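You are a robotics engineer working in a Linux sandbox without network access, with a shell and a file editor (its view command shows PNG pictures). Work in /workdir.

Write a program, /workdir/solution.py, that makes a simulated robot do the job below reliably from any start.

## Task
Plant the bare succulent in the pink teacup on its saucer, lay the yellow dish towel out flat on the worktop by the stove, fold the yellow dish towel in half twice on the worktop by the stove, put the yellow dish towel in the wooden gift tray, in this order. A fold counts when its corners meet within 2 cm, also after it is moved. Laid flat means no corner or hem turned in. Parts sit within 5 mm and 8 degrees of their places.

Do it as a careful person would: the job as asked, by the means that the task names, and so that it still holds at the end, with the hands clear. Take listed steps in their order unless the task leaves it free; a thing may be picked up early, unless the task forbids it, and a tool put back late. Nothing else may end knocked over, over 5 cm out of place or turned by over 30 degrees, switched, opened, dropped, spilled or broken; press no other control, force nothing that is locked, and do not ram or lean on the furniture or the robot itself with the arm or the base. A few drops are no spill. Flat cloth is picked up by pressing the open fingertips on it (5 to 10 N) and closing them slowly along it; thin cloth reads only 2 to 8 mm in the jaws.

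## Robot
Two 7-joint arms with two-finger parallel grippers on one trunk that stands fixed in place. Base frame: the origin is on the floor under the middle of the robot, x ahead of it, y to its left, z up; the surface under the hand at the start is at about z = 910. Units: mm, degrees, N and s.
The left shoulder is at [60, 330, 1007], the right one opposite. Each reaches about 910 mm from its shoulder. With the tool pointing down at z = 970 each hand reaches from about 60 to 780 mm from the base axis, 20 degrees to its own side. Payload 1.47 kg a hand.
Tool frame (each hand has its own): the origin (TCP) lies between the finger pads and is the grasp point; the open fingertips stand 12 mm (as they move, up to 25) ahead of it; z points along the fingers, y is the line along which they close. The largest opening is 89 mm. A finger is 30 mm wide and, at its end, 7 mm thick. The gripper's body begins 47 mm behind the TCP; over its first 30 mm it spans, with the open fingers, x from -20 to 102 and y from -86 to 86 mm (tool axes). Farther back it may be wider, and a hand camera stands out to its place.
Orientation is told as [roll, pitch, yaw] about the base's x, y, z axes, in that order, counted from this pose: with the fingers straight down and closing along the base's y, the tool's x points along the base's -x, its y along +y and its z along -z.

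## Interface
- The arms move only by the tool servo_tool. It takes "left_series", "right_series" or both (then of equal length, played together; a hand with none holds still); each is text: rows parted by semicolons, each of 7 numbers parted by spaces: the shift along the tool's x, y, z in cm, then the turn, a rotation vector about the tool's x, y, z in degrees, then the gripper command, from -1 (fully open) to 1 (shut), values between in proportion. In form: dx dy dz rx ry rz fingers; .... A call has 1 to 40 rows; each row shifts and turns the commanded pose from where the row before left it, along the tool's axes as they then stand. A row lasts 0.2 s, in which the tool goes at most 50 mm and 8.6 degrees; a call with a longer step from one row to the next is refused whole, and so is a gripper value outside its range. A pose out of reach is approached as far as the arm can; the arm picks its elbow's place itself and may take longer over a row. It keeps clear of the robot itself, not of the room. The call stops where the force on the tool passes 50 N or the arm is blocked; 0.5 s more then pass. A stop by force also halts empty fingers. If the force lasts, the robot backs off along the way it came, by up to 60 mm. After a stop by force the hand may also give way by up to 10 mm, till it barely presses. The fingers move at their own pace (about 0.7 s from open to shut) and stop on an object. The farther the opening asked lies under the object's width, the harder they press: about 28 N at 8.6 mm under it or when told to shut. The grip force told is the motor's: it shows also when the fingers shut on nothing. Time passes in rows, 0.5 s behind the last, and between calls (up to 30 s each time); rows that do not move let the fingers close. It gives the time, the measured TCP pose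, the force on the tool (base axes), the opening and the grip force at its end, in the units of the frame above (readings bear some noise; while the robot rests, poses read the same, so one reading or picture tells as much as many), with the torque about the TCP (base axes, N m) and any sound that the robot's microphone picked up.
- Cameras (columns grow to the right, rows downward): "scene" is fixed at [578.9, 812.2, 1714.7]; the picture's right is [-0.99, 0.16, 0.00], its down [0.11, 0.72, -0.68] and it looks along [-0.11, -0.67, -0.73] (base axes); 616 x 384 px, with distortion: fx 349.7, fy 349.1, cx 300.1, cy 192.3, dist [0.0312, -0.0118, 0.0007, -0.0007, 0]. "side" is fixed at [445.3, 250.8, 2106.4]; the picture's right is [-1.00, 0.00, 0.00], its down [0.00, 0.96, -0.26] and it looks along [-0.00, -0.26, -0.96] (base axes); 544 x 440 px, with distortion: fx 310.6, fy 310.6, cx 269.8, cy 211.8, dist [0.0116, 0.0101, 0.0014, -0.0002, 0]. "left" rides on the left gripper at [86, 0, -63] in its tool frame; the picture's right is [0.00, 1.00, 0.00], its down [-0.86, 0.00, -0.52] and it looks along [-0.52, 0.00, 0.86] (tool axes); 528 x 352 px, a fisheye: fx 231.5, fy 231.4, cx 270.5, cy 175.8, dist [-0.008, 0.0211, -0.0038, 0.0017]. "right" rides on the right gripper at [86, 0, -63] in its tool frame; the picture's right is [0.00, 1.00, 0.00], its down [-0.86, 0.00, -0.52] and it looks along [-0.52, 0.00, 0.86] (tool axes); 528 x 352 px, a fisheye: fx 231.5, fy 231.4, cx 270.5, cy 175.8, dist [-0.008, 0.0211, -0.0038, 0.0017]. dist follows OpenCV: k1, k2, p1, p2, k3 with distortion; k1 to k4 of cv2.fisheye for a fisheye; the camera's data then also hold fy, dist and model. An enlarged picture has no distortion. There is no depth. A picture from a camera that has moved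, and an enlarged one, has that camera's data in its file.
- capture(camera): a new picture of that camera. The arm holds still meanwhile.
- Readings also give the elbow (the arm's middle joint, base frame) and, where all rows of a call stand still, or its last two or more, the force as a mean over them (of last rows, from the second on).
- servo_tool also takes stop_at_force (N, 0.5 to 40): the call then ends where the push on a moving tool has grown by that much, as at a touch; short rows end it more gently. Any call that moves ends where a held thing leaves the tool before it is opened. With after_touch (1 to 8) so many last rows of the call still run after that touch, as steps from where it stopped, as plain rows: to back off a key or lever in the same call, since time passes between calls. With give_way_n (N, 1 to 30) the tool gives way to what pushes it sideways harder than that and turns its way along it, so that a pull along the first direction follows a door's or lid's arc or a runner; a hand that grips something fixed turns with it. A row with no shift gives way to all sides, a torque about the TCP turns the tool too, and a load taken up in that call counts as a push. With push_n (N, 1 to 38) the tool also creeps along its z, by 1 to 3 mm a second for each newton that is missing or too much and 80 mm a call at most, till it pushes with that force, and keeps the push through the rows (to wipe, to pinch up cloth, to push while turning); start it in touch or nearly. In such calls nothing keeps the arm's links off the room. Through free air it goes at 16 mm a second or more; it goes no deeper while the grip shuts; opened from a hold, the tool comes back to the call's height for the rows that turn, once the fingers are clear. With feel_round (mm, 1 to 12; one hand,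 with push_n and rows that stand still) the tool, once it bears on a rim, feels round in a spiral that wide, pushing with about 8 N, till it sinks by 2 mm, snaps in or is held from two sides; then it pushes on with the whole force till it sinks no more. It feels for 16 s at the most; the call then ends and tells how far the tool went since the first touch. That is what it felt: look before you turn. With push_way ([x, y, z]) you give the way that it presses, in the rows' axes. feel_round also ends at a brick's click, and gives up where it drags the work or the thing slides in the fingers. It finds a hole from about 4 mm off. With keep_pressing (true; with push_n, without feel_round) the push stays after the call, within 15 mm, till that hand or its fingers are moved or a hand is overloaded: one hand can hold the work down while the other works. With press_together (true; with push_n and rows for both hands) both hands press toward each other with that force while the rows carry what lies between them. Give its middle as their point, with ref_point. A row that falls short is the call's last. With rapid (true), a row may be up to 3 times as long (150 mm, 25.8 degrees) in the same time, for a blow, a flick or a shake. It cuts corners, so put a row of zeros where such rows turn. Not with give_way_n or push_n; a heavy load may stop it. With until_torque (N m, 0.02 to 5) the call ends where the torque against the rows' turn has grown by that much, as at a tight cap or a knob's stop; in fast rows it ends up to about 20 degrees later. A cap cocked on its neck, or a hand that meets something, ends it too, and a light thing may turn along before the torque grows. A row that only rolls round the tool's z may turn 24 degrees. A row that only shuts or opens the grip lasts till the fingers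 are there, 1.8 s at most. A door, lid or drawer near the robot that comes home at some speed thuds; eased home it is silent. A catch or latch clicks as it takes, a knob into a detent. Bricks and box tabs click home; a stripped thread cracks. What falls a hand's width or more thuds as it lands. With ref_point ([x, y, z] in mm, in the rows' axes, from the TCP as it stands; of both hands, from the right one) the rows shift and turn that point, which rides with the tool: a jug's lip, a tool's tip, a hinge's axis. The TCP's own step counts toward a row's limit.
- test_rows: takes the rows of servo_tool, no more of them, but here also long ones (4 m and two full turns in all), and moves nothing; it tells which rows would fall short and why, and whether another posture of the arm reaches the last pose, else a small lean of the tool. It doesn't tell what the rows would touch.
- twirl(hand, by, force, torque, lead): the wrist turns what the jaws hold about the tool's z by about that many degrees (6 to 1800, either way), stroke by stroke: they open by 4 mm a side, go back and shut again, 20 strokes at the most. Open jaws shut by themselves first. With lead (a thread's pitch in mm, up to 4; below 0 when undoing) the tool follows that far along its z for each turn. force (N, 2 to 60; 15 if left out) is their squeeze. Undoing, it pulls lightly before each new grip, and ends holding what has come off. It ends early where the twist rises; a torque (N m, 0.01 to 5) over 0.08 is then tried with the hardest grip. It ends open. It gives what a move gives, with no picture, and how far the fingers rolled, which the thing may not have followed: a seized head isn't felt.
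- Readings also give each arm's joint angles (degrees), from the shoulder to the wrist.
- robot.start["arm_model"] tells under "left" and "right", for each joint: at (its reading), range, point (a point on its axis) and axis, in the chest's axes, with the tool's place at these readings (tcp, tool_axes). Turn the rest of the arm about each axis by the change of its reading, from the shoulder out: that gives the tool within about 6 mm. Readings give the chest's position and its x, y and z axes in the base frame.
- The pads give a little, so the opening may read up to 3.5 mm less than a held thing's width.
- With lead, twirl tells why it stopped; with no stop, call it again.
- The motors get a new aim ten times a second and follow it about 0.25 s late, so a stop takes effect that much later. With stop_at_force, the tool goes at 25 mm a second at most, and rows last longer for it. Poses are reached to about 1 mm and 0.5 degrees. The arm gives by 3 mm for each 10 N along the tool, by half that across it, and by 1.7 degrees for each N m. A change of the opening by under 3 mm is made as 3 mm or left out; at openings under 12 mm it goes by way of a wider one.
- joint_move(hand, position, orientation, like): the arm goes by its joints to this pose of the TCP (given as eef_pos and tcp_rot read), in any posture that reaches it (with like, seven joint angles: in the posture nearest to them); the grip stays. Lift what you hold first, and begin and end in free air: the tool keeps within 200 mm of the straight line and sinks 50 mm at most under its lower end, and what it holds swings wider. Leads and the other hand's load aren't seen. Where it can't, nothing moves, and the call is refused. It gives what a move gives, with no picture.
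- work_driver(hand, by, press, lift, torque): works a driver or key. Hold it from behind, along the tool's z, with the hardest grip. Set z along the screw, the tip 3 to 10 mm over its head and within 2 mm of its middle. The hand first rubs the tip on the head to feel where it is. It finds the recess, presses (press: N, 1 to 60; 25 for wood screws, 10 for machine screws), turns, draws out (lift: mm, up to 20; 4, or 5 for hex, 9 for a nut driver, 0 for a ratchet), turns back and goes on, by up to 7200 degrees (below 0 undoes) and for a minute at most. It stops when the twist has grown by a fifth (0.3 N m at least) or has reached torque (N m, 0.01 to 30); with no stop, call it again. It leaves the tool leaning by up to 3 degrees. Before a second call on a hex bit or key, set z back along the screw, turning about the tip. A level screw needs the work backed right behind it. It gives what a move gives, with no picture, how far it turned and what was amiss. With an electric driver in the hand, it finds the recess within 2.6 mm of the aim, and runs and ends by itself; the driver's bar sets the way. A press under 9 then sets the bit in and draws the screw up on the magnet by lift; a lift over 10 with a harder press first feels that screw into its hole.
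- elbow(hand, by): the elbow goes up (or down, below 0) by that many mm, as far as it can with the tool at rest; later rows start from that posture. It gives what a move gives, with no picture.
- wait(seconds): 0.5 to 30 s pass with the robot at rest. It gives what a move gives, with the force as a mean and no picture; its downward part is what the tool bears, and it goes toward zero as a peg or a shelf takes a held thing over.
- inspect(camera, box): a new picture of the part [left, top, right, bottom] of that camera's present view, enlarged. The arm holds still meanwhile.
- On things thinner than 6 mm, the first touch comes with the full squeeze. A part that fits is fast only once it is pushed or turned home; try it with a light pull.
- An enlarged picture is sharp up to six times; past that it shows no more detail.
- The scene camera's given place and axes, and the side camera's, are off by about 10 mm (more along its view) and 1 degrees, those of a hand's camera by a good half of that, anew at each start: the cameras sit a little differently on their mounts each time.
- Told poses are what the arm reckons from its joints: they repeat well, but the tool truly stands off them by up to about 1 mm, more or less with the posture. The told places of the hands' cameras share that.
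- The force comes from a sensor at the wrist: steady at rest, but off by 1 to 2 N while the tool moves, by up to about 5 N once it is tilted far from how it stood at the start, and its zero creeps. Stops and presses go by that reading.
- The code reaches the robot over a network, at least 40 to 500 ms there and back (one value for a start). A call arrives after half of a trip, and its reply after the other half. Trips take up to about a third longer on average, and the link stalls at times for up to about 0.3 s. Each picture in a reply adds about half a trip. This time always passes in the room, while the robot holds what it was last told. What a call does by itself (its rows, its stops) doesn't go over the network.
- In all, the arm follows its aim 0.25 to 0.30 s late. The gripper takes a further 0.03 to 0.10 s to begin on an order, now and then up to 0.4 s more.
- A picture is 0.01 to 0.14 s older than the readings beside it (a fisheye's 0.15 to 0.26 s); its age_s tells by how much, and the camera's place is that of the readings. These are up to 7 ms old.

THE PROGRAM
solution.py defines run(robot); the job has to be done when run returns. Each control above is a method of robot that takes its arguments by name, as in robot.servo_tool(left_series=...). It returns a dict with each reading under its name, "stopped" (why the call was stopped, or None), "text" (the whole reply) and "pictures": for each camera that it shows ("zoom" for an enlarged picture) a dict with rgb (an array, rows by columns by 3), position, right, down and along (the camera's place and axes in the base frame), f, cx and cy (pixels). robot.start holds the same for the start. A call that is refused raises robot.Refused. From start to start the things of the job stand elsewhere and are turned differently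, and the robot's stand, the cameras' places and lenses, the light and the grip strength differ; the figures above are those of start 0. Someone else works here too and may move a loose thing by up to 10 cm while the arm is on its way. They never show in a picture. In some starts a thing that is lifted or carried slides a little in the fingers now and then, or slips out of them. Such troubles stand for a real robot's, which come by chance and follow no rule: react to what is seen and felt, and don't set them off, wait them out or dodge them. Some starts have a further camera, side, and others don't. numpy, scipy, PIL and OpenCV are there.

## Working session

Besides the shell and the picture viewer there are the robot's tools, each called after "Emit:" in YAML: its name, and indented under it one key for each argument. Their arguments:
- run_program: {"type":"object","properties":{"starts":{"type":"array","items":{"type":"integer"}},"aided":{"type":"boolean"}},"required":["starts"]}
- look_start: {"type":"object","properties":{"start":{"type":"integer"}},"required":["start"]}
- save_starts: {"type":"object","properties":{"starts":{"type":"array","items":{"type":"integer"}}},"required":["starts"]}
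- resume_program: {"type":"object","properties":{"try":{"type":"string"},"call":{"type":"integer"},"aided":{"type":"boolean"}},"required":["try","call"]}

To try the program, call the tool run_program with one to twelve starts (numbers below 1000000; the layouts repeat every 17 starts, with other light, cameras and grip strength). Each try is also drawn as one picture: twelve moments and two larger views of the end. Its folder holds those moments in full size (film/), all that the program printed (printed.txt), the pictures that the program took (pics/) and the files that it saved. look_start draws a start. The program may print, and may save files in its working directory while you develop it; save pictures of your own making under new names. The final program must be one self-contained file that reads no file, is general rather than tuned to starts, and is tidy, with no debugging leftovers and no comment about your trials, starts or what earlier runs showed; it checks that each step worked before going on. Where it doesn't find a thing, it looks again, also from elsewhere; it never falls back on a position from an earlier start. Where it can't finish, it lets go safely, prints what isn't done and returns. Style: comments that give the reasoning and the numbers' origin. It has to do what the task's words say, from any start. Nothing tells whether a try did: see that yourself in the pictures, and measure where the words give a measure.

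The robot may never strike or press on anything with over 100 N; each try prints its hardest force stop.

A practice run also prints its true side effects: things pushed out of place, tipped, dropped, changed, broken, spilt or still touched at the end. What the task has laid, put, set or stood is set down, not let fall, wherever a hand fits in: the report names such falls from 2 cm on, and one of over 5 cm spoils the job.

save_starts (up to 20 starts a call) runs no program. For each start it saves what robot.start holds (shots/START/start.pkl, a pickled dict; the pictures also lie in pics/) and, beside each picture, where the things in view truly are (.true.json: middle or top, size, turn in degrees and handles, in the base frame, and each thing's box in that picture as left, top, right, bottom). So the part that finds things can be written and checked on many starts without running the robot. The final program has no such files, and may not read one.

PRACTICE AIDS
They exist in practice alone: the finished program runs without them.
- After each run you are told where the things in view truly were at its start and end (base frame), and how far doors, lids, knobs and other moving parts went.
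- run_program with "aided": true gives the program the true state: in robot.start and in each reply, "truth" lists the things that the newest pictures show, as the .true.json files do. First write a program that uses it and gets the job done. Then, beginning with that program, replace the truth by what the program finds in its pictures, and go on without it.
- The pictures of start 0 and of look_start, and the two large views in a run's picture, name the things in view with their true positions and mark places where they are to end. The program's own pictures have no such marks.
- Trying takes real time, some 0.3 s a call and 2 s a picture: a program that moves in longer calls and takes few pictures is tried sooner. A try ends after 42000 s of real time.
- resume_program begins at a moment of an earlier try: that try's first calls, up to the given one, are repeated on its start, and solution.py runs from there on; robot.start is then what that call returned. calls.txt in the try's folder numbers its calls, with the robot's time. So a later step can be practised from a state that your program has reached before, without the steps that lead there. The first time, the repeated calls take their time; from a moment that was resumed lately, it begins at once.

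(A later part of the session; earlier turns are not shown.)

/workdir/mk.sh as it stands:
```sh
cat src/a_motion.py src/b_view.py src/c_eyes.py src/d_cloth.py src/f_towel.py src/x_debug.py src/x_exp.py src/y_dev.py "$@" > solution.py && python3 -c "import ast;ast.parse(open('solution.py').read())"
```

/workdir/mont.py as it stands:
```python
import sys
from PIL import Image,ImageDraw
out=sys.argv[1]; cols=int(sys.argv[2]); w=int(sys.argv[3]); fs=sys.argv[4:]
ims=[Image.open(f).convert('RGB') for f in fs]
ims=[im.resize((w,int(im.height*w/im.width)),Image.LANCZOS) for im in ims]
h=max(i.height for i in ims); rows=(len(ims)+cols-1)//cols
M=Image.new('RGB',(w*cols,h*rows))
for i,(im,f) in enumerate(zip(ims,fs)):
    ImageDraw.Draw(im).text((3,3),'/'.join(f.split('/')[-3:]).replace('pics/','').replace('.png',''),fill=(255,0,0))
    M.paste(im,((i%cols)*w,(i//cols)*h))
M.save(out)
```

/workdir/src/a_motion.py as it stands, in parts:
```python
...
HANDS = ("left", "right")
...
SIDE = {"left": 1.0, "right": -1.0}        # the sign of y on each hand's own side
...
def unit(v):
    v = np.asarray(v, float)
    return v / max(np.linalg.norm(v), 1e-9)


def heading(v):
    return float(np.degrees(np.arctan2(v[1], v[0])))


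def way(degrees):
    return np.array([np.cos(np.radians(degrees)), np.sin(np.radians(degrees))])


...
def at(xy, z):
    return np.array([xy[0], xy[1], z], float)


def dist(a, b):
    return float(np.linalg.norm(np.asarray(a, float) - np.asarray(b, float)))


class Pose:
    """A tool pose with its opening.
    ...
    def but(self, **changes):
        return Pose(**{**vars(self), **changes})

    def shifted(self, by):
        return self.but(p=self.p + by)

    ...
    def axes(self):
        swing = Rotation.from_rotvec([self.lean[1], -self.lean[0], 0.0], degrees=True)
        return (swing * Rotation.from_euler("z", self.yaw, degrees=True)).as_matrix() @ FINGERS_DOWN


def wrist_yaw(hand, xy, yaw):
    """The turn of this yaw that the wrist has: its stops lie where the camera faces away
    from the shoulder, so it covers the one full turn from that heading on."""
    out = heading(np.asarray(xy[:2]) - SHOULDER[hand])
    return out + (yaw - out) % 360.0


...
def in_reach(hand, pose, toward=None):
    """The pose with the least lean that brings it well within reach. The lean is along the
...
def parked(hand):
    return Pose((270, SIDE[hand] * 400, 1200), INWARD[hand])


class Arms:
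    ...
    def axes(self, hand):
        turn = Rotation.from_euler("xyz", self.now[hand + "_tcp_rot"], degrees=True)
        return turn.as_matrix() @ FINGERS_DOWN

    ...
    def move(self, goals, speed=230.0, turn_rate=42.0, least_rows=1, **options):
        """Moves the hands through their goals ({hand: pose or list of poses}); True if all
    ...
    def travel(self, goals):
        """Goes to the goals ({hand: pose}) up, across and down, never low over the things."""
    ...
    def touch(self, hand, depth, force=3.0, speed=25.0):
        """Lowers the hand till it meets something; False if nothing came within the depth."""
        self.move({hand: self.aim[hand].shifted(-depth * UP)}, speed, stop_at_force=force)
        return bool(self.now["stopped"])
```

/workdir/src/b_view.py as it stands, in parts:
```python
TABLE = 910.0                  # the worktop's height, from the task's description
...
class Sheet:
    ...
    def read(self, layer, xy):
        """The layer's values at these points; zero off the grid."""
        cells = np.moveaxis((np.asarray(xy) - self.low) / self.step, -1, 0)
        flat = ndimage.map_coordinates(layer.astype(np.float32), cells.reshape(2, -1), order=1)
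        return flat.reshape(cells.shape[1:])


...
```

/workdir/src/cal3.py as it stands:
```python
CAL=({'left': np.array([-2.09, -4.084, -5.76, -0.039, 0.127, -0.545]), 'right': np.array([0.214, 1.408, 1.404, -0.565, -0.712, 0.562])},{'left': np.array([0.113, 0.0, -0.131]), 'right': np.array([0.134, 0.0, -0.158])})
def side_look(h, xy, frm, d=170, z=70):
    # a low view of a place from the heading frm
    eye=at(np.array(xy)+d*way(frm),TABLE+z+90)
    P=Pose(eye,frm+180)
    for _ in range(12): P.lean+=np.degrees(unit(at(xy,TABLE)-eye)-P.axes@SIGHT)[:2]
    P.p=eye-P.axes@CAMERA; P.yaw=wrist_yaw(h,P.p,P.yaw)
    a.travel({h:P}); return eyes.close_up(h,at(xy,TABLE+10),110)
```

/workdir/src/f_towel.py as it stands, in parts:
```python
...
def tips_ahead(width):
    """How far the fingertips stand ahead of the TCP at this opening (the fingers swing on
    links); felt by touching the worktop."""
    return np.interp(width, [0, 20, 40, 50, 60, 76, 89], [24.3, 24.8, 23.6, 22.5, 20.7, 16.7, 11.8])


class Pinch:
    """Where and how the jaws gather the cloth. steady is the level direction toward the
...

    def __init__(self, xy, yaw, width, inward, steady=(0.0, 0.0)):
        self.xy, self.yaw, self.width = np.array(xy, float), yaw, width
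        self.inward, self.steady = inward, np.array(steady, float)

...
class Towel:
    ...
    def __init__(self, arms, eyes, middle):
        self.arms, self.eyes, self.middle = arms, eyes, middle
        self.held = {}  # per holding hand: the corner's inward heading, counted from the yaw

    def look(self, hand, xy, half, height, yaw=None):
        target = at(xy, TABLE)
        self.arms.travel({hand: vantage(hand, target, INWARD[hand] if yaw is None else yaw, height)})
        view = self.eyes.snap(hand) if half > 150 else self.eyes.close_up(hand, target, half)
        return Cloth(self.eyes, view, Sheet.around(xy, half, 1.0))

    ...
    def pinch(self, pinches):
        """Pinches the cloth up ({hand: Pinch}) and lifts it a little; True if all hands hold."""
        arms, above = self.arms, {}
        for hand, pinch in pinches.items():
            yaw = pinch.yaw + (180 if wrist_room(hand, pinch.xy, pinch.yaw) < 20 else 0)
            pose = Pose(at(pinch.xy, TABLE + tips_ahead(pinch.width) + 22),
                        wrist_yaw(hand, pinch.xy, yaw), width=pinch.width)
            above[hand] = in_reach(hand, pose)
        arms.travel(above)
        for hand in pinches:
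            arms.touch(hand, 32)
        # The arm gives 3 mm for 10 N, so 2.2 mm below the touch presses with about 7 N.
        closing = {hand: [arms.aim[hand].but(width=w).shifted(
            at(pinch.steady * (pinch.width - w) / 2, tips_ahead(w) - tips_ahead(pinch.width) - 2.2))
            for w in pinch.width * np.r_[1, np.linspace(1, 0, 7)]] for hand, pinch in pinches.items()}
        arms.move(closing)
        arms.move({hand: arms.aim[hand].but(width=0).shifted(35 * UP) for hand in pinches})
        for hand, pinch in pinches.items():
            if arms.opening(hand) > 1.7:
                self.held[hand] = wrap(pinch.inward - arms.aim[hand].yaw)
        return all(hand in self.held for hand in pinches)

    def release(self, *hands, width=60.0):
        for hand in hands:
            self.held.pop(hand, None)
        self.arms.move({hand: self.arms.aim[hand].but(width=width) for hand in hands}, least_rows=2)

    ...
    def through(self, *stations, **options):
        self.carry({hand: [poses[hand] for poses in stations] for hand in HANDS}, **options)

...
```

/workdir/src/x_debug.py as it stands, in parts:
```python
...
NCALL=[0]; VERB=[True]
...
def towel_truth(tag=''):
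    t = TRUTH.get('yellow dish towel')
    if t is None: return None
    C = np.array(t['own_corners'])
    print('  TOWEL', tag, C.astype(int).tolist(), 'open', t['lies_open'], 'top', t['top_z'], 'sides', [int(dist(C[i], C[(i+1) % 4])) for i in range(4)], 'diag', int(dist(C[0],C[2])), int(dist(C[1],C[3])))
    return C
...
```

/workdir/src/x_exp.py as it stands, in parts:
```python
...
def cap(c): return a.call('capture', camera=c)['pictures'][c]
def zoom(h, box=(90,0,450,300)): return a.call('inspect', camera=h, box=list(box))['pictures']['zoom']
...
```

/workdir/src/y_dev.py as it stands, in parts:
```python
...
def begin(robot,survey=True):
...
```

View /workdir/v/m.png

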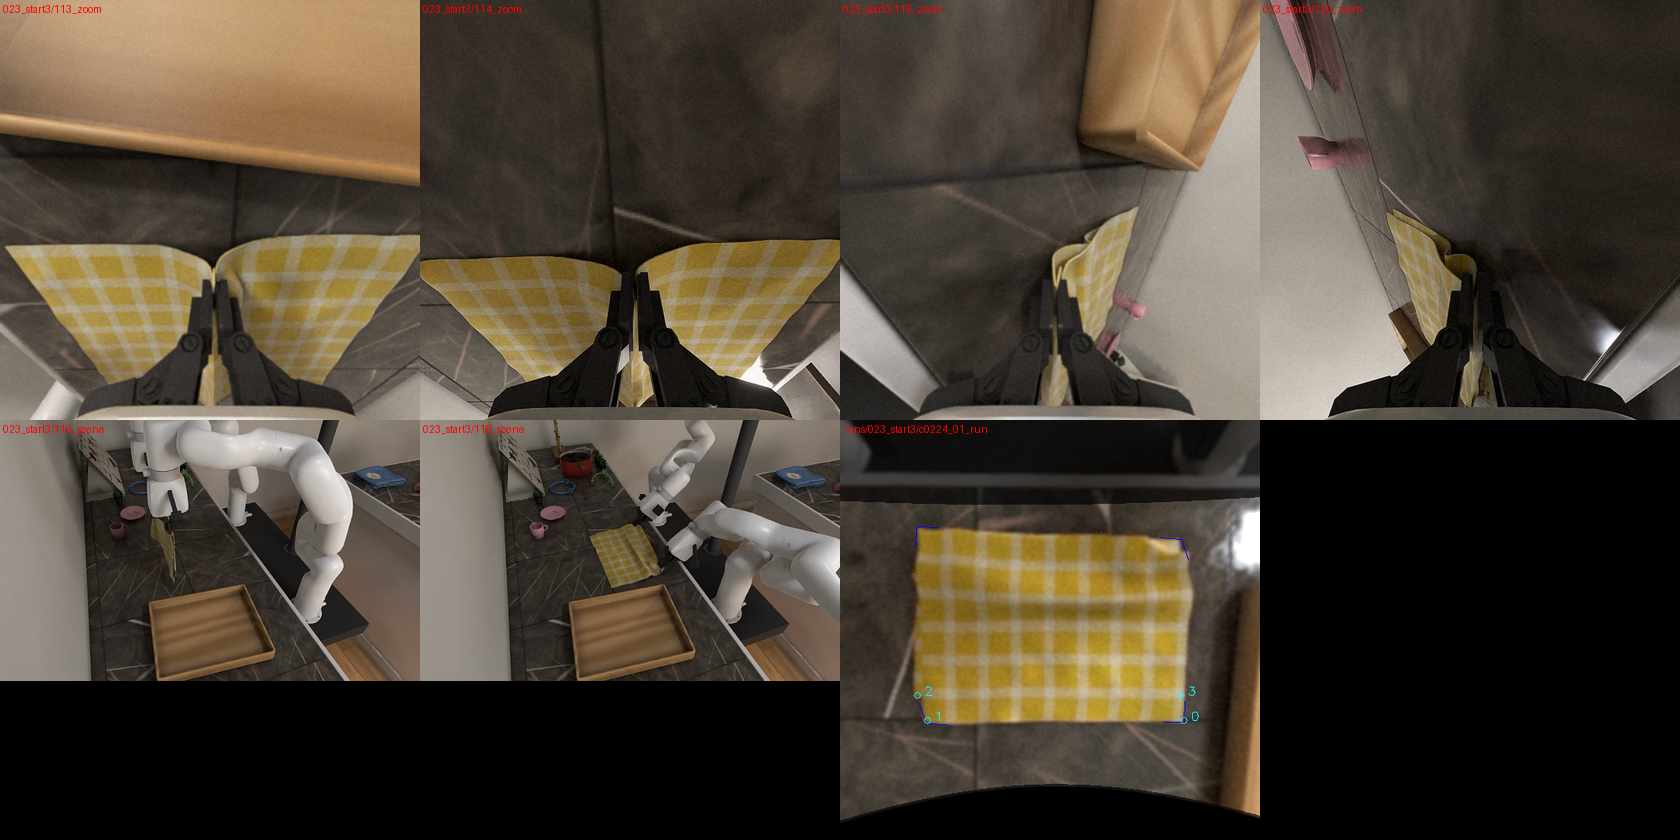

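```bash
cd /workdir && cat > src/e16.py <<'E'
def midfold(ends, drag, half, end_mid, W=70., inset=16, lean=55, yaws=None):
    # ends: {hand: xy on the hem}; drag: heading of the lay-down
    u=unit(ends['left']-ends['right'])
    P={h:Pinch(ends[h]-SIDE[h]*inset*u, heading(-SIDE[h]*u) if yaws is None else yaws[h], W, heading(-SIDE[h]*u)) for h in HANDS}
    print(tw.pinch(P)); cap('scene'); towel_truth('lift'); zoom('left'); zoom('right')
    S={h:a.aim[h] for h in HANDS}; mid=(S['left'].p+S['right'].p)[:2]/2; d=way(drag)
    def st(c,z,l=0): return {h:S[h].but(p=at(S[h].p[:2]-mid+c,TABLE+z),lean=-l*d) for h in HANDS}
    start=end_mid-d*(half+60)
    tw.through(st(mid,half*.6+25),st(mid,half+40),st(start,half+40),speed=150); cap('scene'); towel_truth('top')
    tw.through(st(start+d*40,half+5,lean*.2),st(end_mid-d*50,55,lean),st(end_mid,30,lean),speed=120); cap('scene'); towel_truth('down')
    tw.release(*HANDS,width=22)
    a.move({h:a.aim[h].shifted(at(d*45,25)) for h in HANDS},speed=100)
    a.move({h:a.aim[h].shifted(at(d*0,100)).but(lean=-20*d) for h in HANDS})
    a.travel({h:parked(h) for h in HANDS})
def run(robot):
    begin(robot,False)
    cap('scene'); C=towel_truth()[:,:2]
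    midfold({'left':(C[0]+C[3])/2+[8,6],'right':(C[1]+C[2])/2+[8,0]},180,225,np.array([270.,30]))
    c=tw.look('left',(380,tw.middle),250,350,180); C=towel_truth()[:,:2]; print('#',NCALL[0]); VERB[0]=True
    y=C[:,1].mean(); M=c.sheet.xy[c.mask]; x0=M[abs(M[:,1]-y)<30][:,0].min(); x1=C[:,0].min()
    a.travel({'left':parked('left')})
    midfold({'left':np.array([x1,y]),'right':np.array([x0,y])},90,158,np.array([(x0+x1)/2,y+80]),inset=20)
    c=tw.look('left',(380,tw.middle),250,300,180); C=towel_truth()[:,:2]; print('#',NCALL[0])
E
sh mk.sh src/cal3.py src/e16.py
```

```text
(no output)
```

Emit:
resume_program:
  try: "021_start3"
  call: 80
  aided: true

```text
start 3: the program crashed; ended at 215 s after 13 calls; force stops 0; side effects: gift towel is still touched; picture: runs/024_start3/film.png
truly, at the start (base frame, mm): small pink saucer middle [609.0, -307.0, 919.0], turned -119.0 degrees; pink teacup middle [682.0, -174.0, 936.0], turned 177.0 degrees; bare succulent middle [657.0, -434.0, 945.0], turned 106.0 degrees; yellow dish towel middle [588.0, -21.0, 935.0], its own corners [[465.0, 30.0, 925.0], [568.0, 74.0, 912.0], [693.0, -127.0, 911.0], [529.0, 4.0, 932.0]], 20% lying open; worktop by the stove top [510.0, 0.0, 910.0], turned -90.0 degrees; tray top [496.0, 391.0, 917.0], turned -96.0 degrees; green trellis dome middle [308.0, -550.0, 948.0], turned -90.0 degrees; blue trellis hoop middle [526.0, -550.0, 918.0], turned -90.0 degrees; wooden gift tray middle [496.0, 391.0, 930.0], turned -96.0 degrees
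truly, at the end (base frame, mm): small pink saucer middle [609.0, -307.0, 919.0], turned -119.0 degrees; pink teacup middle [682.0, -174.0, 936.0], turned 177.0 degrees; bare succulent middle [657.0, -434.0, 945.0], turned 106.0 degrees; yellow dish towel middle [409.0, 23.0, 918.0], its own corners [[526.0, 165.0, 913.0], [505.0, -136.0, 915.0], [501.0, -143.0, 911.0], [520.0, 170.0, 911.0]], 48% lying open; worktop by the stove top [510.0, 0.0, 910.0], turned -90.0 degrees; tray top [496.0, 391.0, 917.0], turned -96.0 degrees; wooden gift tray middle [496.0, 391.0, 930.0], turned -96.0 degrees; green trellis dome middle [308.0, -550.0, 948.0], turned -90.0 degrees
cy 50
  TOWEL  [[694, 182, 911], [694, -104, 913], [248, -118, 915], [245, 197, 912]] open 0.98 top 929.0 sides [286, 446, 315, 449] diag 537 540
  PINCH t189+18 #6 l [478. 180.] y270 w70>2.8 g4 r [479. -95.] y90 w70>2.8 g12 True
True
  TOWEL lift [[674, 186, 913], [652, -121, 915], [294, -128, 915], [281, 185, 912]] open 0.84 top 964.0 sides [307, 358, 313, 393] diag 492 480
  TOWEL top [[537, 172, 941], [550, -131, 962], [535, -142, 961], [536, 170, 941]] open 0.07 top 1170.0 sides [304, 18, 312, 2] diag 314 302
  SHORT of {'left': (array([270.6, 166.1, 940. ]), 270.09999999999997), 'right': (array([ 269.4, -106.1,  940. ]), 90.401745347417)} left hand would fall short: row 1 (row 1: joint 4, 7 at its end (1 is at the shoulder); short by 40.0 mm and 0.0 degrees; another posture of the arm reaches the last pose)
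right hand would fall short: row 1 (row 1: the arm would meet the robot's body; short by 25.0 mm and 0.0 degrees; another posture of the arm reaches the last pose) elbows [-131.1, 493.0, 1166.9] [-163.0, -397.9, 1192.0]
Traceback (most recent call last):
  File "solution.py", line 837, in run
    midfold({'left':(C[0]+C[3])/2+[8,6],'right':(C[1]+C[2])/2+[8,0]},180,225,np.array([270.,30]))
    ~~~~~~~^^^^^^^^^^^^^^^^^^^^^^^^^^^^^^^^^^^^^^^^^^^^^^^^^^^^^^^^^^^^^^^^^^^^^^^^^^^^^^^^^^^^^^
  File "solution.py", line 829, in midfold
    tw.through(st(start+d*40,half+5,lean*.2),st(end_mid-d*50,55,lean),st(end_mid,30,lean),speed=120); cap('scene'); towel_truth('down')
    ~~~~~~~~~~^^^^^^^^^^^^^^^^^^^^^^^^^^^^^^^^^^^^^^^^^^^^^^^^^^^^^^^^^^^^^^^^^^^^^^^^^^^^^^^^^^^^^^
  File "solution.py", line 645, in through
    self.carry({hand: [poses[hand] for poses in stations] for hand in HANDS}, **options)
    ~~~~~~~~~~^^^^^^^^^^^^^^^^^^^^^^^^^^^^^^^^^^^^^^^^^^^^^^^^^^^^^^^^^^^^^^^^^^^^^^^^^^
  File "solution.py", line 551, in carry
    raise Again(self.arms.now["stopped"] or "a pose was out of reach")
<run_path>.Again: a pose was out of reach
```

```bash
cd /workdir; r=$(ls -d runs/* | tail -1); echo $r; python3 mont.py v/m.png 4 420 $(ls $r/pics/*zoom.png | tail -2) $(ls $r/pics/*scene.png | tail -3) $r/c*.png
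```

```text
runs/024_start3Traceback (most recent call last):
  File "/workdir/mont.py", line 4, in <module>
    ims=[Image.open(f).convert('RGB') for f in fs]
         ~~~~~~~~~~^^^
    fp = builtins.open(filename, "rb")
FileNotFoundError: [Errno 2] No such file or directory: 'runs/024_start3/c*.png'
```

View /workdir/v/m.png

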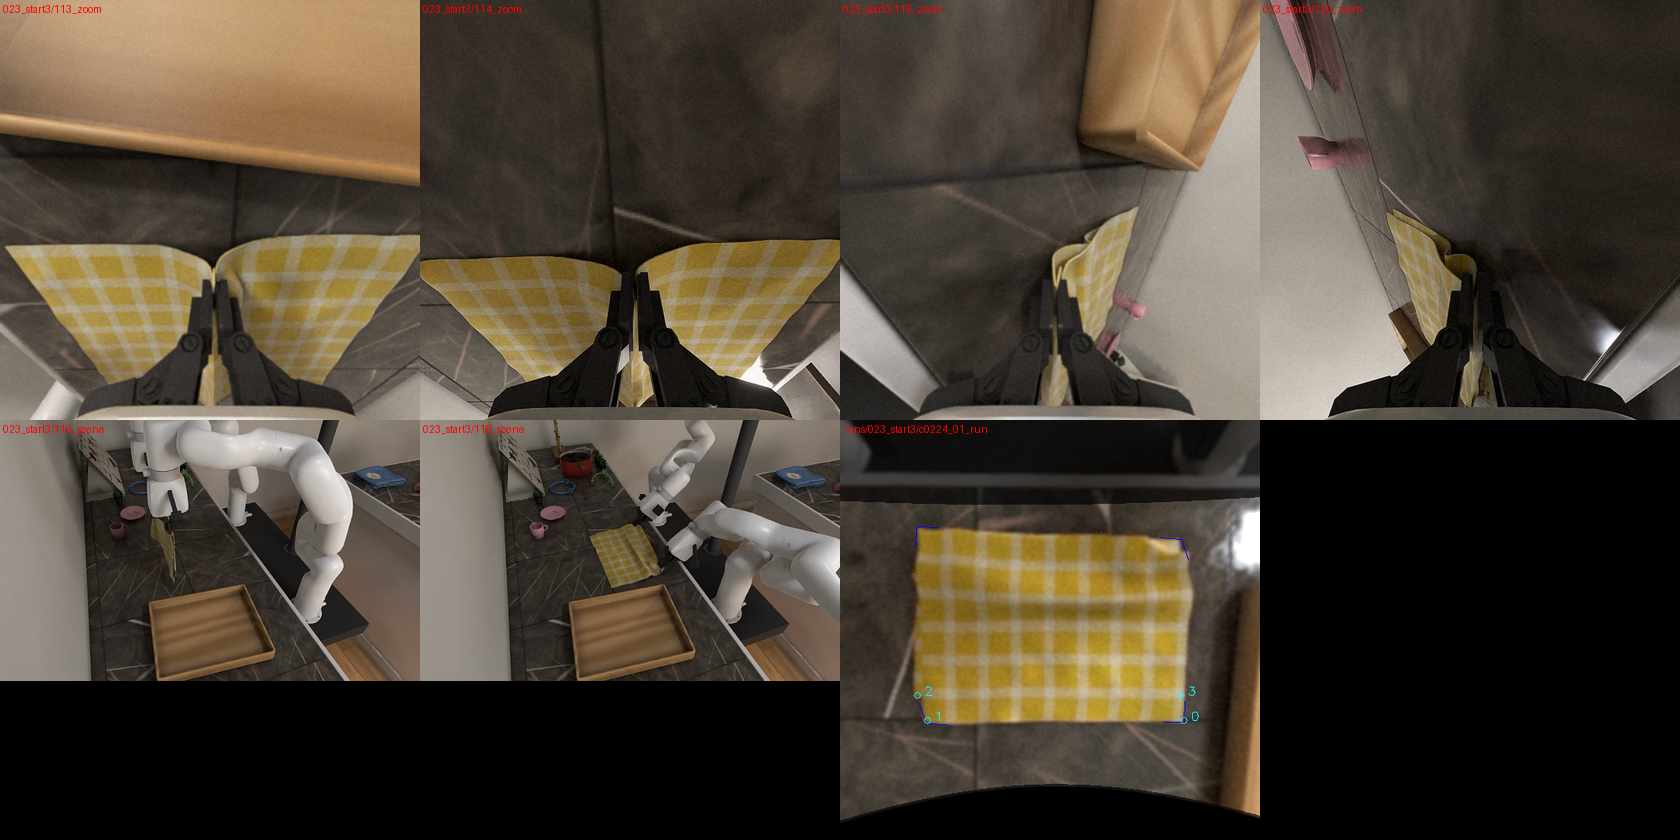

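```bash
cd /workdir && cat > src/e16.py <<'E'
def midfold(ends, half, end_mid, W=70., inset=16, lean=45, out=False):
    u=unit(ends['left']-ends['right'])
    P={h:Pinch(ends[h]-SIDE[h]*inset*u, heading(SIDE[h]*u*(1 if out else -1)), W, heading(-SIDE[h]*u)) for h in HANDS}
    print(tw.pinch(P)); cap('scene'); towel_truth('lift'); zoom('left'); zoom('right')
    S={h:a.aim[h] for h in HANDS}; mid=(S['left'].p+S['right'].p)[:2]/2; d=way(180); span=dist(S['left'].p,S['right'].p); h0=heading(u)
    def st(c,z,l=0,s=1):
        hd=h0+s*(90-h0)
        return {h:S[h].but(p=at(c+SIDE[h]*span/2*way(hd),TABLE+z),lean=-l*d,yaw=S[h].yaw+hd-h0) for h in HANDS}
    start=end_mid-d*(half+60)
    tw.through(st(mid,half*.6+25,0,0),st(mid,half+45,0,0),*[st(mid+(start-mid)*s,half+45,0,s) for s in np.linspace(0,1,2+int(abs(90-h0)/15))[1:]],speed=150); cap('scene'); towel_truth('top')
    tw.through(st(start+d*40,half+5,lean*.2),st(end_mid-d*50,55,lean),st(end_mid,30,lean),speed=120); cap('scene'); towel_truth('down')
    tw.release(*HANDS,width=24)
    a.move({h:a.aim[h].shifted(at(d*45,30)) for h in HANDS},speed=100)
    a.move({h:a.aim[h].shifted(at(d*0,100)).but(lean=-20*d) for h in HANDS})
    a.travel({h:parked(h) for h in HANDS})
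def run(robot):
    begin(robot,False)
    cap('scene'); C=towel_truth()[:,:2]
    midfold({'left':(C[0]+C[3])/2+[8,6],'right':(C[1]+C[2])/2+[8,0]},225,np.array([320.,30]))
    c=tw.look('left',(420,tw.middle),250,350,180); C=towel_truth()[:,:2]; print('#',NCALL[0]); VERB[0]=True
    m=C.mean(0); v=unit(C[0]+C[3]-C[1]-C[2]); n=np.array([v[1],-v[0]]); M=c.sheet.xy[c.mask]-m; s=M[abs(M@v)<30]@n
    a.travel({'left':parked('left')})
    midfold({'left':m+n*(C-m).dot(n).min(),'right':m+n*s.min()},158,np.array([340,30]),inset=20,out=True)
    c=tw.look('left',(420,tw.middle),200,280,180); C=towel_truth()[:,:2]; print('#',NCALL[0])
E
sh mk.sh src/cal3.py src/e16.py
```

```text
(no output)
```

Emit:
resume_program:
  try: "021_start3"
  call: 80
  aided: true

```text
start 3: the program ran to its end; ended at 269 s after 40 calls; force stops 0; side effects: none; picture: runs/025_start3/film.png
truly, at the start (base frame, mm): small pink saucer middle [609.0, -307.0, 919.0], turned -119.0 degrees; pink teacup middle [682.0, -174.0, 936.0], turned 177.0 degrees; bare succulent middle [657.0, -434.0, 945.0], turned 106.0 degrees; yellow dish towel middle [588.0, -21.0, 935.0], its own corners [[465.0, 30.0, 925.0], [568.0, 74.0, 912.0], [693.0, -127.0, 911.0], [529.0, 4.0, 932.0]], 20% lying open; worktop by the stove top [510.0, 0.0, 910.0], turned -90.0 degrees; tray top [496.0, 391.0, 917.0], turned -96.0 degrees; green trellis dome middle [308.0, -550.0, 948.0], turned -90.0 degrees; blue trellis hoop middle [526.0, -550.0, 918.0], turned -90.0 degrees; wooden gift tray middle [496.0, 391.0, 930.0], turned -96.0 degrees
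truly, at the end (base frame, mm): small pink saucer middle [609.0, -307.0, 919.0], turned -119.0 degrees; pink teacup middle [682.0, -174.0, 936.0], turned 177.0 degrees; bare succulent middle [657.0, -434.0, 945.0], turned 106.0 degrees; yellow dish towel middle [464.0, -48.0, 926.0], its own corners [[431.0, 8.0, 911.0], [544.0, -74.0, 911.0], [503.0, -137.0, 911.0], [436.0, 12.0, 911.0]], 21% lying open; worktop by the stove top [510.0, 0.0, 910.0], turned -90.0 degrees; tray top [496.0, 391.0, 917.0], turned -96.0 degrees; green trellis dome middle [308.0, -550.0, 948.0], turned -90.0 degrees; sweet pea seedling middle [257.0, -670.0, 951.0], turned -90.0 degrees; blue trellis hoop middle [526.0, -550.0, 918.0], turned -90.0 degrees; wooden gift tray middle [496.0, 391.0, 930.0], turned -96.0 degrees; sweet pea seedling middle [257.0, -742.0, 951.0], turned -90.0 degrees; old red saucepan middle [402.0, -675.0, 962.0], turned -90.0 degrees
-1.  1.] F[ 0.  -0.4  1.4] w71.3 g0 j7 56 el1302 stopped in row 5 (right hand): the force on the tool changed by as much as was asked (hand 
#25 t246.1 rt62  l:[513.4  25.2 951.1] y-6 l[ 0. -2.] F[-0.2  0.3 -0.1] w0.0 g22 j7 -117 el1169 r:[338.1  22.4 937.4] y174 l[-1.  1.] F[ 0.1 -0.5  4.4] w3.2 g4 j7 56 el1302  
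#26 t247.1 rt8  l:[513.   24.8 986.4] y-6 l[ 0. -2.] F[-0.3  0.2  0.3] w0.0 g22 j7 -118 el1180 r:[336.6  21.6 970.1] y174 l[-1.  1.] F[ 0.   0.1 -0.5] w2.8 g3 j7 56 el1303  
  PINCH t228+19 #26 l [513.  21.] y-6 w70>0.0 g22 r [331.  30.] y174 w70>2.8 g3 False
False
  TOWEL lift [[520, 185, 912], [505, -126, 913], [505, -134, 911], [521, 180, 911]] open 0.46 top 963.0 sides [311, 8, 314, 5] diag 319 306
#30 t251.8 rt39  l:[ 554.8  114.2 1116.1] y85 l[ 1. -0.] F[-8.7  0.5  2.6] w0.0 g22 j7 -49 el1242 r:[ 561.5  -61.7 1110. ] y266 l[-1. -0.] F[ 8.  -0.3 -3.2] w2.8 g3 j7 -59 el1257  
  TOWEL top [[439, 5, 912], [569, -82, 911], [559, -146, 911], [443, 9, 911]] open 0.17 top 1101.0 sides [156, 64, 193, 5] diag 192 155
#32 t255.0 rt31  l:[335.7 116.8 937.5] y86 l[46.  1.] F[-10.    2.6  -4. ] w0.0 g22 j7 14 el1247 r:[346.3 -60.7 939.6] y266 l[45.  1.] F[10.3 -2.5  3.7] w2.8 g4 j7 15 el1290  
  TOWEL down [[431, 7, 912], [544, -75, 911], [501, -137, 911], [436, 12, 911]] open 0.21 top 955.0 sides [139, 75, 162, 7] diag 160 138
#34 t257.4 rt19  l:[339.8 117.4 939.8] y88 l[44.  2.] F[-2.8 -0.5 -0.9] w12.0 g0 j7 14 el1249 r:[350.8 -61.2 942.1] y264 l[44.  0.] F[2.7 0.8 1.1] w12.0 g0 j7 14 el1291  
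#35 t258.6 rt8  l:[293.3 117.8 967.8] y87 l[45.  1.] F[-8.5  3.2 -3.5] w23.9 g0 j7 12 el1227 r:[298.7 -60.7 967.8] y262 l[43.  0.] F[ 8.2 -2.8  3.3] w23.9 g0 j7 9 el1272  
  SHORT of {'left': (array([294.8, 117.4, 969.8]), 88.25715159603084), 'right': (array([305.8, -61.2, 972.1]), 263.94064362279397)} every row is in reach elbows [89.9, 527.9, 1227.0] [-46.1, -415.0, 1271.9]
#37 t260.1 rt3  l:[ 294.2  118.1 1067.9] y86 l[21. -0.] F[-11.5   4.4  -4.3] w23.9 g0 j7 -12 el1221 r:[ 298.8  -59.9 1068.3] y262 l[20. -0.] F[11.2 -4.1  4. ] w23.9 g0 j7 -20 el1282  
#38 t265.9 rt9  l:[ 265.2  400.7 1200.1] y272 l[-1. -1.] F[-0.7  0.3  0.2] w88.8 g0 j7 102 el1242 r:[ 271.5 -395.1 1205. ] y91 l[ 2. -1.] F[ 0.1 -0.1 -0.5] w86.4 g0 j7 79 el1258  
#39 t269.3 rt5  l:[ 353.3   49.8 1107.1] y180 l[15. -0.] F[0.  0.2 0.5] w88.8 g0 j7 57 el1297  
  TOWEL  [[431, 8, 911], [544, -74, 911], [503, -137, 911], [436, 12, 911]] open 0.21 top 955.0 sides [139, 75, 163, 6] diag 161 138
# 40
```

```bash
cd /workdir; r=$(ls -d runs/* | tail -1); echo $r; python3 mont.py v/m.png 4 420 $(ls $r/pics/*zoom.png | tail -2) $(ls $r/pics/*scene.png | tail -3) $(ls $r/c*.png)
```

```text
runs/025_start3
```

View /workdir/v/m.png

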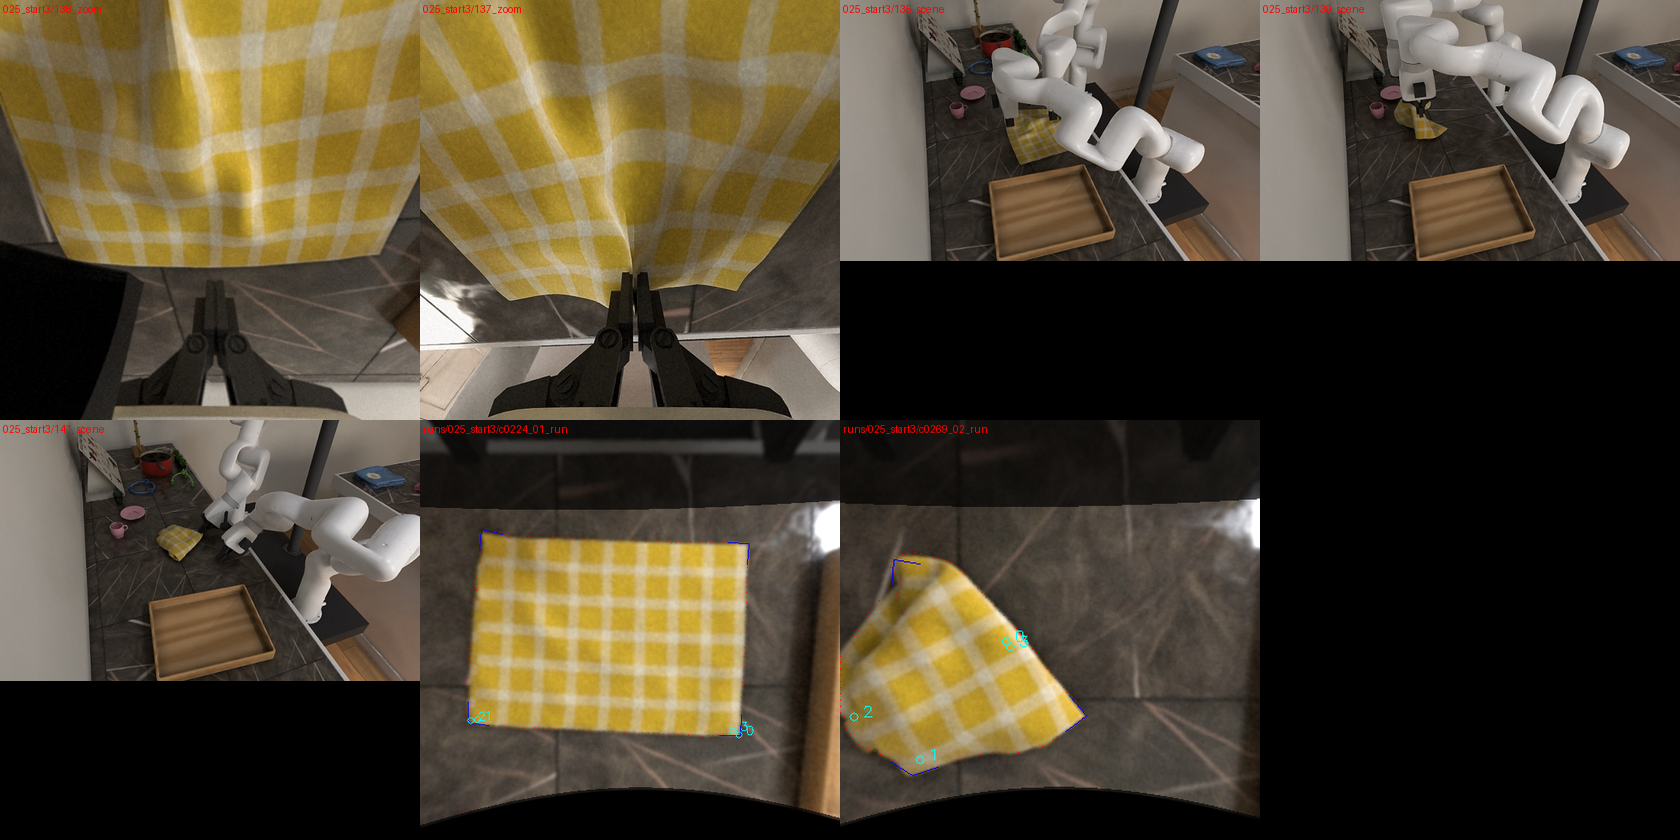

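```bash
cd /workdir && grep -n "^#  *[0-9]*$\|TOWEL\|PINCH" runs/025_start3/printed.txt | cut -c1-170; sed -n '96,104p' runs/025_start3/calls.txt
python3 - <<'E'
import re
s=open('src/f_towel.py').read()
s=s.replace('''    def __init__(self, xy, yaw, width, inward, steady=(0.0, 0.0)):
        self.xy, self.yaw, self.width = np.array(xy, float), yaw, width
''','''    def __init__(self, xy, yaw, width, inward, steady=(0.0, 0.0), lean=(0.0, 0.0)):
        self.xy, self.yaw, self.width, self.lean = np.array(xy, float), yaw, width, lean
''')
s=s.replace('''            pose = Pose(at(pinch.xy, TABLE + tips_ahead(pinch.width) + 22),
                        wrist_yaw(hand, pinch.xy, yaw), width=pinch.width)
            above[hand] = in_reach(hand, pose)
''','''            pose = in_reach(hand, Pose(at(pinch.xy, TABLE + 25), wrist_yaw(hand, pinch.xy, yaw),
                                       pinch.lean, pinch.width))
            above[hand] = pose.shifted(-tips_ahead(pinch.width) * pose.axes[:, 2])
''')
s=s.replace("arms.touch(hand, 32)","arms.touch(hand, 35)")
open('src/f_towel.py','w').write(s)
s=open('src/e16.py').read()
s=s.replace("W, heading(-SIDE[h]*u)) for h in HANDS}","W, heading(-SIDE[h]*u),lean=-SIDE[h]*u*apart) for h in HANDS}").replace("out=False):","out=False,apart=0):")
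s=s.replace("lean=-l*d,yaw","lean=-l*d-SIDE[h]*way(hd)*apart,yaw").replace(".but(lean=-20*d)","")
s=s[:s.index('def run')]
open('src/e16.py','w').write(s)
open('src/e17.py','w').write('''
def run(robot):
    begin(robot,False); VERB[0]=True
    c=tw.look('left',(420,tw.middle),250,350,180); C=towel_truth()[:,:2]
    m=C.mean(0); v=unit(C[0]+C[3]-C[1]-C[2]); n=np.array([v[1],-v[0]]); M=c.sheet.xy[c.mask]-m; s=M[abs(M@v)<30]@n
    a.travel({'left':parked('left')})
    midfold({'left':m+n*(C-m).dot(n).min(),'right':m+n*s.min()},158,np.array([340,30]),inset=18,out=True,apart=10)
    c=tw.look('left',(420,tw.middle),200,280,180); C=towel_truth()[:,:2]; print('#',NCALL[0])
''')
E
sh mk.sh src/cal3.py src/e16.py src/e17.py
```

```text
2:  TOWEL  [[694, 182, 911], [694, -104, 913], [248, -118, 915], [245, 197, 912]] open 0.98 top 929.0 sides [286, 446, 315, 449] diag 537 540
3:  PINCH t189+18 #6 l [478. 180.] y270 w70>2.8 g4 r [479. -95.] y90 w70>2.8 g12 True
5:  TOWEL lift [[674, 186, 913], [652, -121, 915], [294, -128, 915], [281, 185, 912]] open 0.84 top 964.0 sides [307, 358, 313, 393] diag 492 480
6:  TOWEL top [[629, 170, 947], [629, -130, 971], [616, -141, 965], [627, 173, 948]] open 0.1 top 1176.0 sides [300, 18, 314, 3] diag 311 303
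7:  TOWEL down [[545, 180, 912], [526, -133, 915], [528, -140, 911], [540, 173, 911]] open 0.49 top 936.0 sides [313, 8, 313, 8] diag 320 306
8:  TOWEL  [[545, 180, 912], [527, -132, 915], [528, -140, 911], [540, 173, 911]] open 0.51 top 918.0 sides [312, 9, 313, 8] diag 320 305
9:# 19
17:  PINCH t228+19 #26 l [513.  21.] y-6 w70>0.0 g22 r [331.  30.] y174 w70>2.8 g3 False
19:  TOWEL lift [[520, 185, 912], [505, -126, 913], [505, -134, 911], [521, 180, 911]] open 0.46 top 963.0 sides [311, 8, 314, 5] diag 319 306
21:  TOWEL top [[439, 5, 912], [569, -82, 911], [559, -146, 911], [443, 9, 911]] open 0.17 top 1101.0 sides [156, 64, 193, 5] diag 192 155
23:  TOWEL down [[431, 7, 912], [544, -75, 911], [501, -137, 911], [436, 12, 911]] open 0.21 top 955.0 sides [139, 75, 162, 7] diag 160 138
30:  TOWEL  [[431, 8, 911], [544, -74, 911], [503, -137, 911], [436, 12, 911]] open 0.21 top 955.0 sides [139, 75, 163, 6] diag 161 138
31:# 40
96 218.7 s servo_tool
97 220.9 s servo_tool
98 224.1 s servo_tool
99 224.2 s capture
100 227.7 s servo_tool
101 235.7 s servo_tool
102 235.8 s test_rows
103 236.9 s servo_tool
104 238.4 s servo_tool
```

Emit:
resume_program:
  try: "025_start3"
  call: 97
  aided: true

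```text
start 3: the program ran to its end; ended at 270 s after 22 calls; force stops 0; side effects: none; picture: runs/026_start3/film.png
truly, at the start (base frame, mm): small pink saucer middle [609.0, -307.0, 919.0], turned -119.0 degrees; pink teacup middle [682.0, -174.0, 936.0], turned 177.0 degrees; bare succulent middle [657.0, -434.0, 945.0], turned 106.0 degrees; yellow dish towel middle [588.0, -21.0, 935.0], its own corners [[465.0, 30.0, 925.0], [568.0, 74.0, 912.0], [693.0, -127.0, 911.0], [529.0, 4.0, 932.0]], 20% lying open; worktop by the stove top [510.0, 0.0, 910.0], turned -90.0 degrees; tray top [496.0, 391.0, 917.0], turned -96.0 degrees; green trellis dome middle [308.0, -550.0, 948.0], turned -90.0 degrees; blue trellis hoop middle [526.0, -550.0, 918.0], turned -90.0 degrees; wooden gift tray middle [496.0, 391.0, 930.0], turned -96.0 degrees
truly, at the end (base frame, mm): small pink saucer middle [609.0, -307.0, 919.0], turned -119.0 degrees; pink teacup middle [682.0, -174.0, 936.0], turned 177.0 degrees; bare succulent middle [657.0, -434.0, 945.0], turned 106.0 degrees; yellow dish towel middle [445.0, -17.0, 929.0], its own corners [[426.0, 53.0, 911.0], [546.0, -31.0, 912.0], [546.0, -40.0, 911.0], [427.0, 38.0, 911.0]], 19% lying open; worktop by the stove top [510.0, 0.0, 910.0], turned -90.0 degrees; tray top [496.0, 391.0, 917.0], turned -96.0 degrees; green trellis dome middle [308.0, -550.0, 948.0], turned -90.0 degrees; sweet pea seedling middle [257.0, -670.0, 951.0], turned -90.0 degrees; blue trellis hoop middle [526.0, -550.0, 918.0], turned -90.0 degrees; wooden gift tray middle [496.0, 391.0, 930.0], turned -96.0 degrees; sweet pea seedling middle [257.0, -742.0, 951.0], turned -90.0 degrees; old red saucepan middle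 [402.0, -675.0, 962.0], turned -90.0 degrees
 l:[519.3  25.7 947.4] y-5 l[-9. -1.] F[0.1 0.5 0.4] w70.8 g0 j7 -120 el1151 stopped in row 3 (left hand): the force on the tool changed by as much as was asked (hand  
#7 t238.5 rt5  r:[331.6  24.2 932.2] y174 l[9. 0.] F[ 0.  -0.2  0.7] w70.8 g0 j7 66 el1304 stopped in row 5 (right hand): the force on the tool changed by as much as was asked; the  
#8 t246.5 rt51  l:[518.7  25.8 950.9] y-5 l[-9. -1.] F[-0.1 -0.1  0. ] w0.0 g22 j7 -120 el1153 r:[331.7  23.7 937.7] y174 l[9. 1.] F[-0.1 -0.7  3.4] w4.3 g28 j7 66 el1304  
#9 t247.4 rt9  l:[518.9  25.4 986. ] y-5 l[-9. -1.] F[-0.5  0.2  0.1] w0.0 g21 j7 -121 el1164 r:[331.8  23.5 971.3] y174 l[9. 1.] F[ 0.1  0.1 -0.2] w4.3 g28 j7 65 el1305  
  PINCH t228+20 #9 l [515.  21.] y-5 w70>0.0 g21 r [329.  30.] y174 w70>4.3 g28 False
False
  TOWEL lift [[533, 180, 912], [502, -128, 915], [502, -136, 911], [530, 173, 911]] open 0.46 top 966.0 sides [309, 8, 310, 7] diag 317 302
#13 t252.1 rt31  l:[ 557.7  123.3 1113.2] y88 l[ -0. -10.] F[-0.1 -0.1  0.3] w0.0 g21 j7 -47 el1237 r:[ 559.   -64.  1111.2] y267 l[-0. 10.] F[ 0.1  0.3 -0.9] w4.3 g28 j7 -65 el1275  
  TOWEL top [[486, 67, 911], [560, -50, 913], [553, -58, 911], [486, 57, 911]] open 0.14 top 1105.0 sides [138, 10, 133, 10] diag 141 130
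#15 t256.2 rt28  l:[340.6 124.9 939.4] y88 l[ 45. -11.] F[0.  0.2 0.3] w0.0 g21 j7 12 el1219 r:[339.8 -63.7 941.1] y267 l[45. 10.] F[ 0.3  0.1 -0.3] w4.1 g28 j7 9 el1274  
  TOWEL down [[426, 53, 911], [545, -31, 912], [546, -40, 911], [427, 38, 911]] open 0.18 top 963.0 sides [145, 9, 142, 15] diag 151 136
#17 t257.7 rt7  l:[340.2 124.7 939.7] y88 l[ 45. -10.] F[ 0.4 -0.6  2.1] w23.9 g0 j7 13 el1219 r:[339.9 -63.4 941.6] y268 l[45. 10.] F[0.6 0.4 1.2] w23.9 g0 j7 9 el1274  
#18 t258.9 rt3  l:[295.2 125.3 969.4] y88 l[ 45. -10.] F[-0.3  0.5  0.7] w23.9 g0 j7 7 el1176 r:[294.3 -64.5 970.8] y267 l[45. 10.] F[ 0.1  0.4 -0.4] w23.9 g0 j7 2 el1245  
#19 t260.1 rt2  l:[ 295.6  124.1 1069.5] y88 l[ 45. -10.] F[-0.1  0.2  0.3] w23.9 g0 j7 -4 el1174 r:[ 294.2  -63.7 1071.3] y268 l[45. 10.] F[ 0.   0.3 -0.1] w23.9 g0 j7 -11 el1231  
#20 t266.5 rt8  l:[ 269.5  400.6 1200.5] y270 l[0. 0.] F[-0.3  0.   0.2] w86.8 g0 j7 96 el1246 r:[ 268.5 -399.2 1201.2] y90 l[ 0. -0.] F[ 0.   0.2 -0.7] w88.8 g0 j7 78 el1260  
#21 t269.7 rt4  l:[ 350.6   48.6 1106.4] y180 l[15.  0.] F[-0.1  0.5  0.7] w87.2 g0 j7 55 el1298  
  TOWEL  [[426, 53, 911], [546, -31, 912], [546, -40, 911], [427, 38, 911]] open 0.19 top 963.0 sides [146, 9, 142, 15] diag 151 137
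# 22
```

```bash
cd /workdir; r=$(ls -d runs/* | tail -1); echo $r; head -14 $r/printed.txt | cut -c1-260; python3 mont.py v/m.png 3 480 $(ls $r/pics/*zoom.png | tail -2) $(ls $r/pics/*scene.png | tail -3) $(ls $r/c*.png | tail -1)
```

```text
runs/026_start3
cy 50
#1 t224.1 rt4  l:[ 355.6   49.9 1175. ] y180 l[15.  0.] F[-0.6  0.3  0.2] w88.8 g0 j7 54 el1300  
  TOWEL  [[545, 180, 912], [527, -132, 915], [528, -140, 911], [540, 173, 911]] open 0.51 top 918.0 sides [312, 9, 313, 8] diag 320 305
#3 t227.7 rt4  l:[ 269.5  400.4 1199.3] y270 l[ 0. -0.] F[-0.1  0.1  0.1] w88.8 g0 j7 100 el1238  
#4 t235.7 rt11  l:[519.   26.5 949.5] y-5 l[-9. -1.] F[-3.6 12.2 -0.3] w70.8 g0 j7 -120 el1152 r:[331.7  24.4 949.7] y174 l[9. 1.] F[  3.2 -11.8   0.4] w70.8 g0 j7 66 el1304  
  SHORT of {'left': (array([517.9,  21.1, 952.9]), -2.748088180053749), 'right': (array([326.2,  30.3, 952.9]), 177.25191181994626)} every row is in reach elbows [316.1, 375.2, 1152.2] [66.1, -315.2, 1303.9]
#6 t236.9 rt1  l:[519.3  25.7 947.4] y-5 l[-9. -1.] F[0.1 0.5 0.4] w70.8 g0 j7 -120 el1151 stopped in row 3 (left hand): the force on the tool changed by as much as was asked (hand  
#7 t238.5 rt5  r:[331.6  24.2 932.2] y174 l[9. 0.] F[ 0.  -0.2  0.7] w70.8 g0 j7 66 el1304 stopped in row 5 (right hand): the force on the tool changed by as much as was asked; the  
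#8 t246.5 rt51  l:[518.7  25.8 950.9] y-5 l[-9. -1.] F[-0.1 -0.1  0. ] w0.0 g22 j7 -120 el1153 r:[331.7  23.7 937.7] y174 l[9. 1.] F[-0.1 -0.7  3.4] w4.3 g28 j7 66 el1304  
#9 t247.4 rt9  l:[518.9  25.4 986. ] y-5 l[-9. -1.] F[-0.5  0.2  0.1] w0.0 g21 j7 -121 el1164 r:[331.8  23.5 971.3] y174 l[9. 1.] F[ 0.1  0.1 -0.2] w4.3 g28 j7 65 el1305  
  PINCH t228+20 #9 l [515.  21.] y-5 w70>0.0 g21 r [329.  30.] y174 w70>4.3 g28 False
False
  TOWEL lift [[533, 180, 912], [502, -128, 915], [502, -136, 911], [530, 173, 911]] open 0.46 top 966.0 sides [309, 8, 310, 7] diag 317 302
#13 t252.1 rt31  l:[ 557.7  123.3 1113.2] y88 l[ -0. -10.] F[-0.1 -0.1  0.3] w0.0 g21 j7 -47 el1237 r:[ 559.   -64.  1111.2] y267 l[-0. 10.] F[ 0.1  0.3 -0.9] w4.3 g28 j7 -65 el1275  
```

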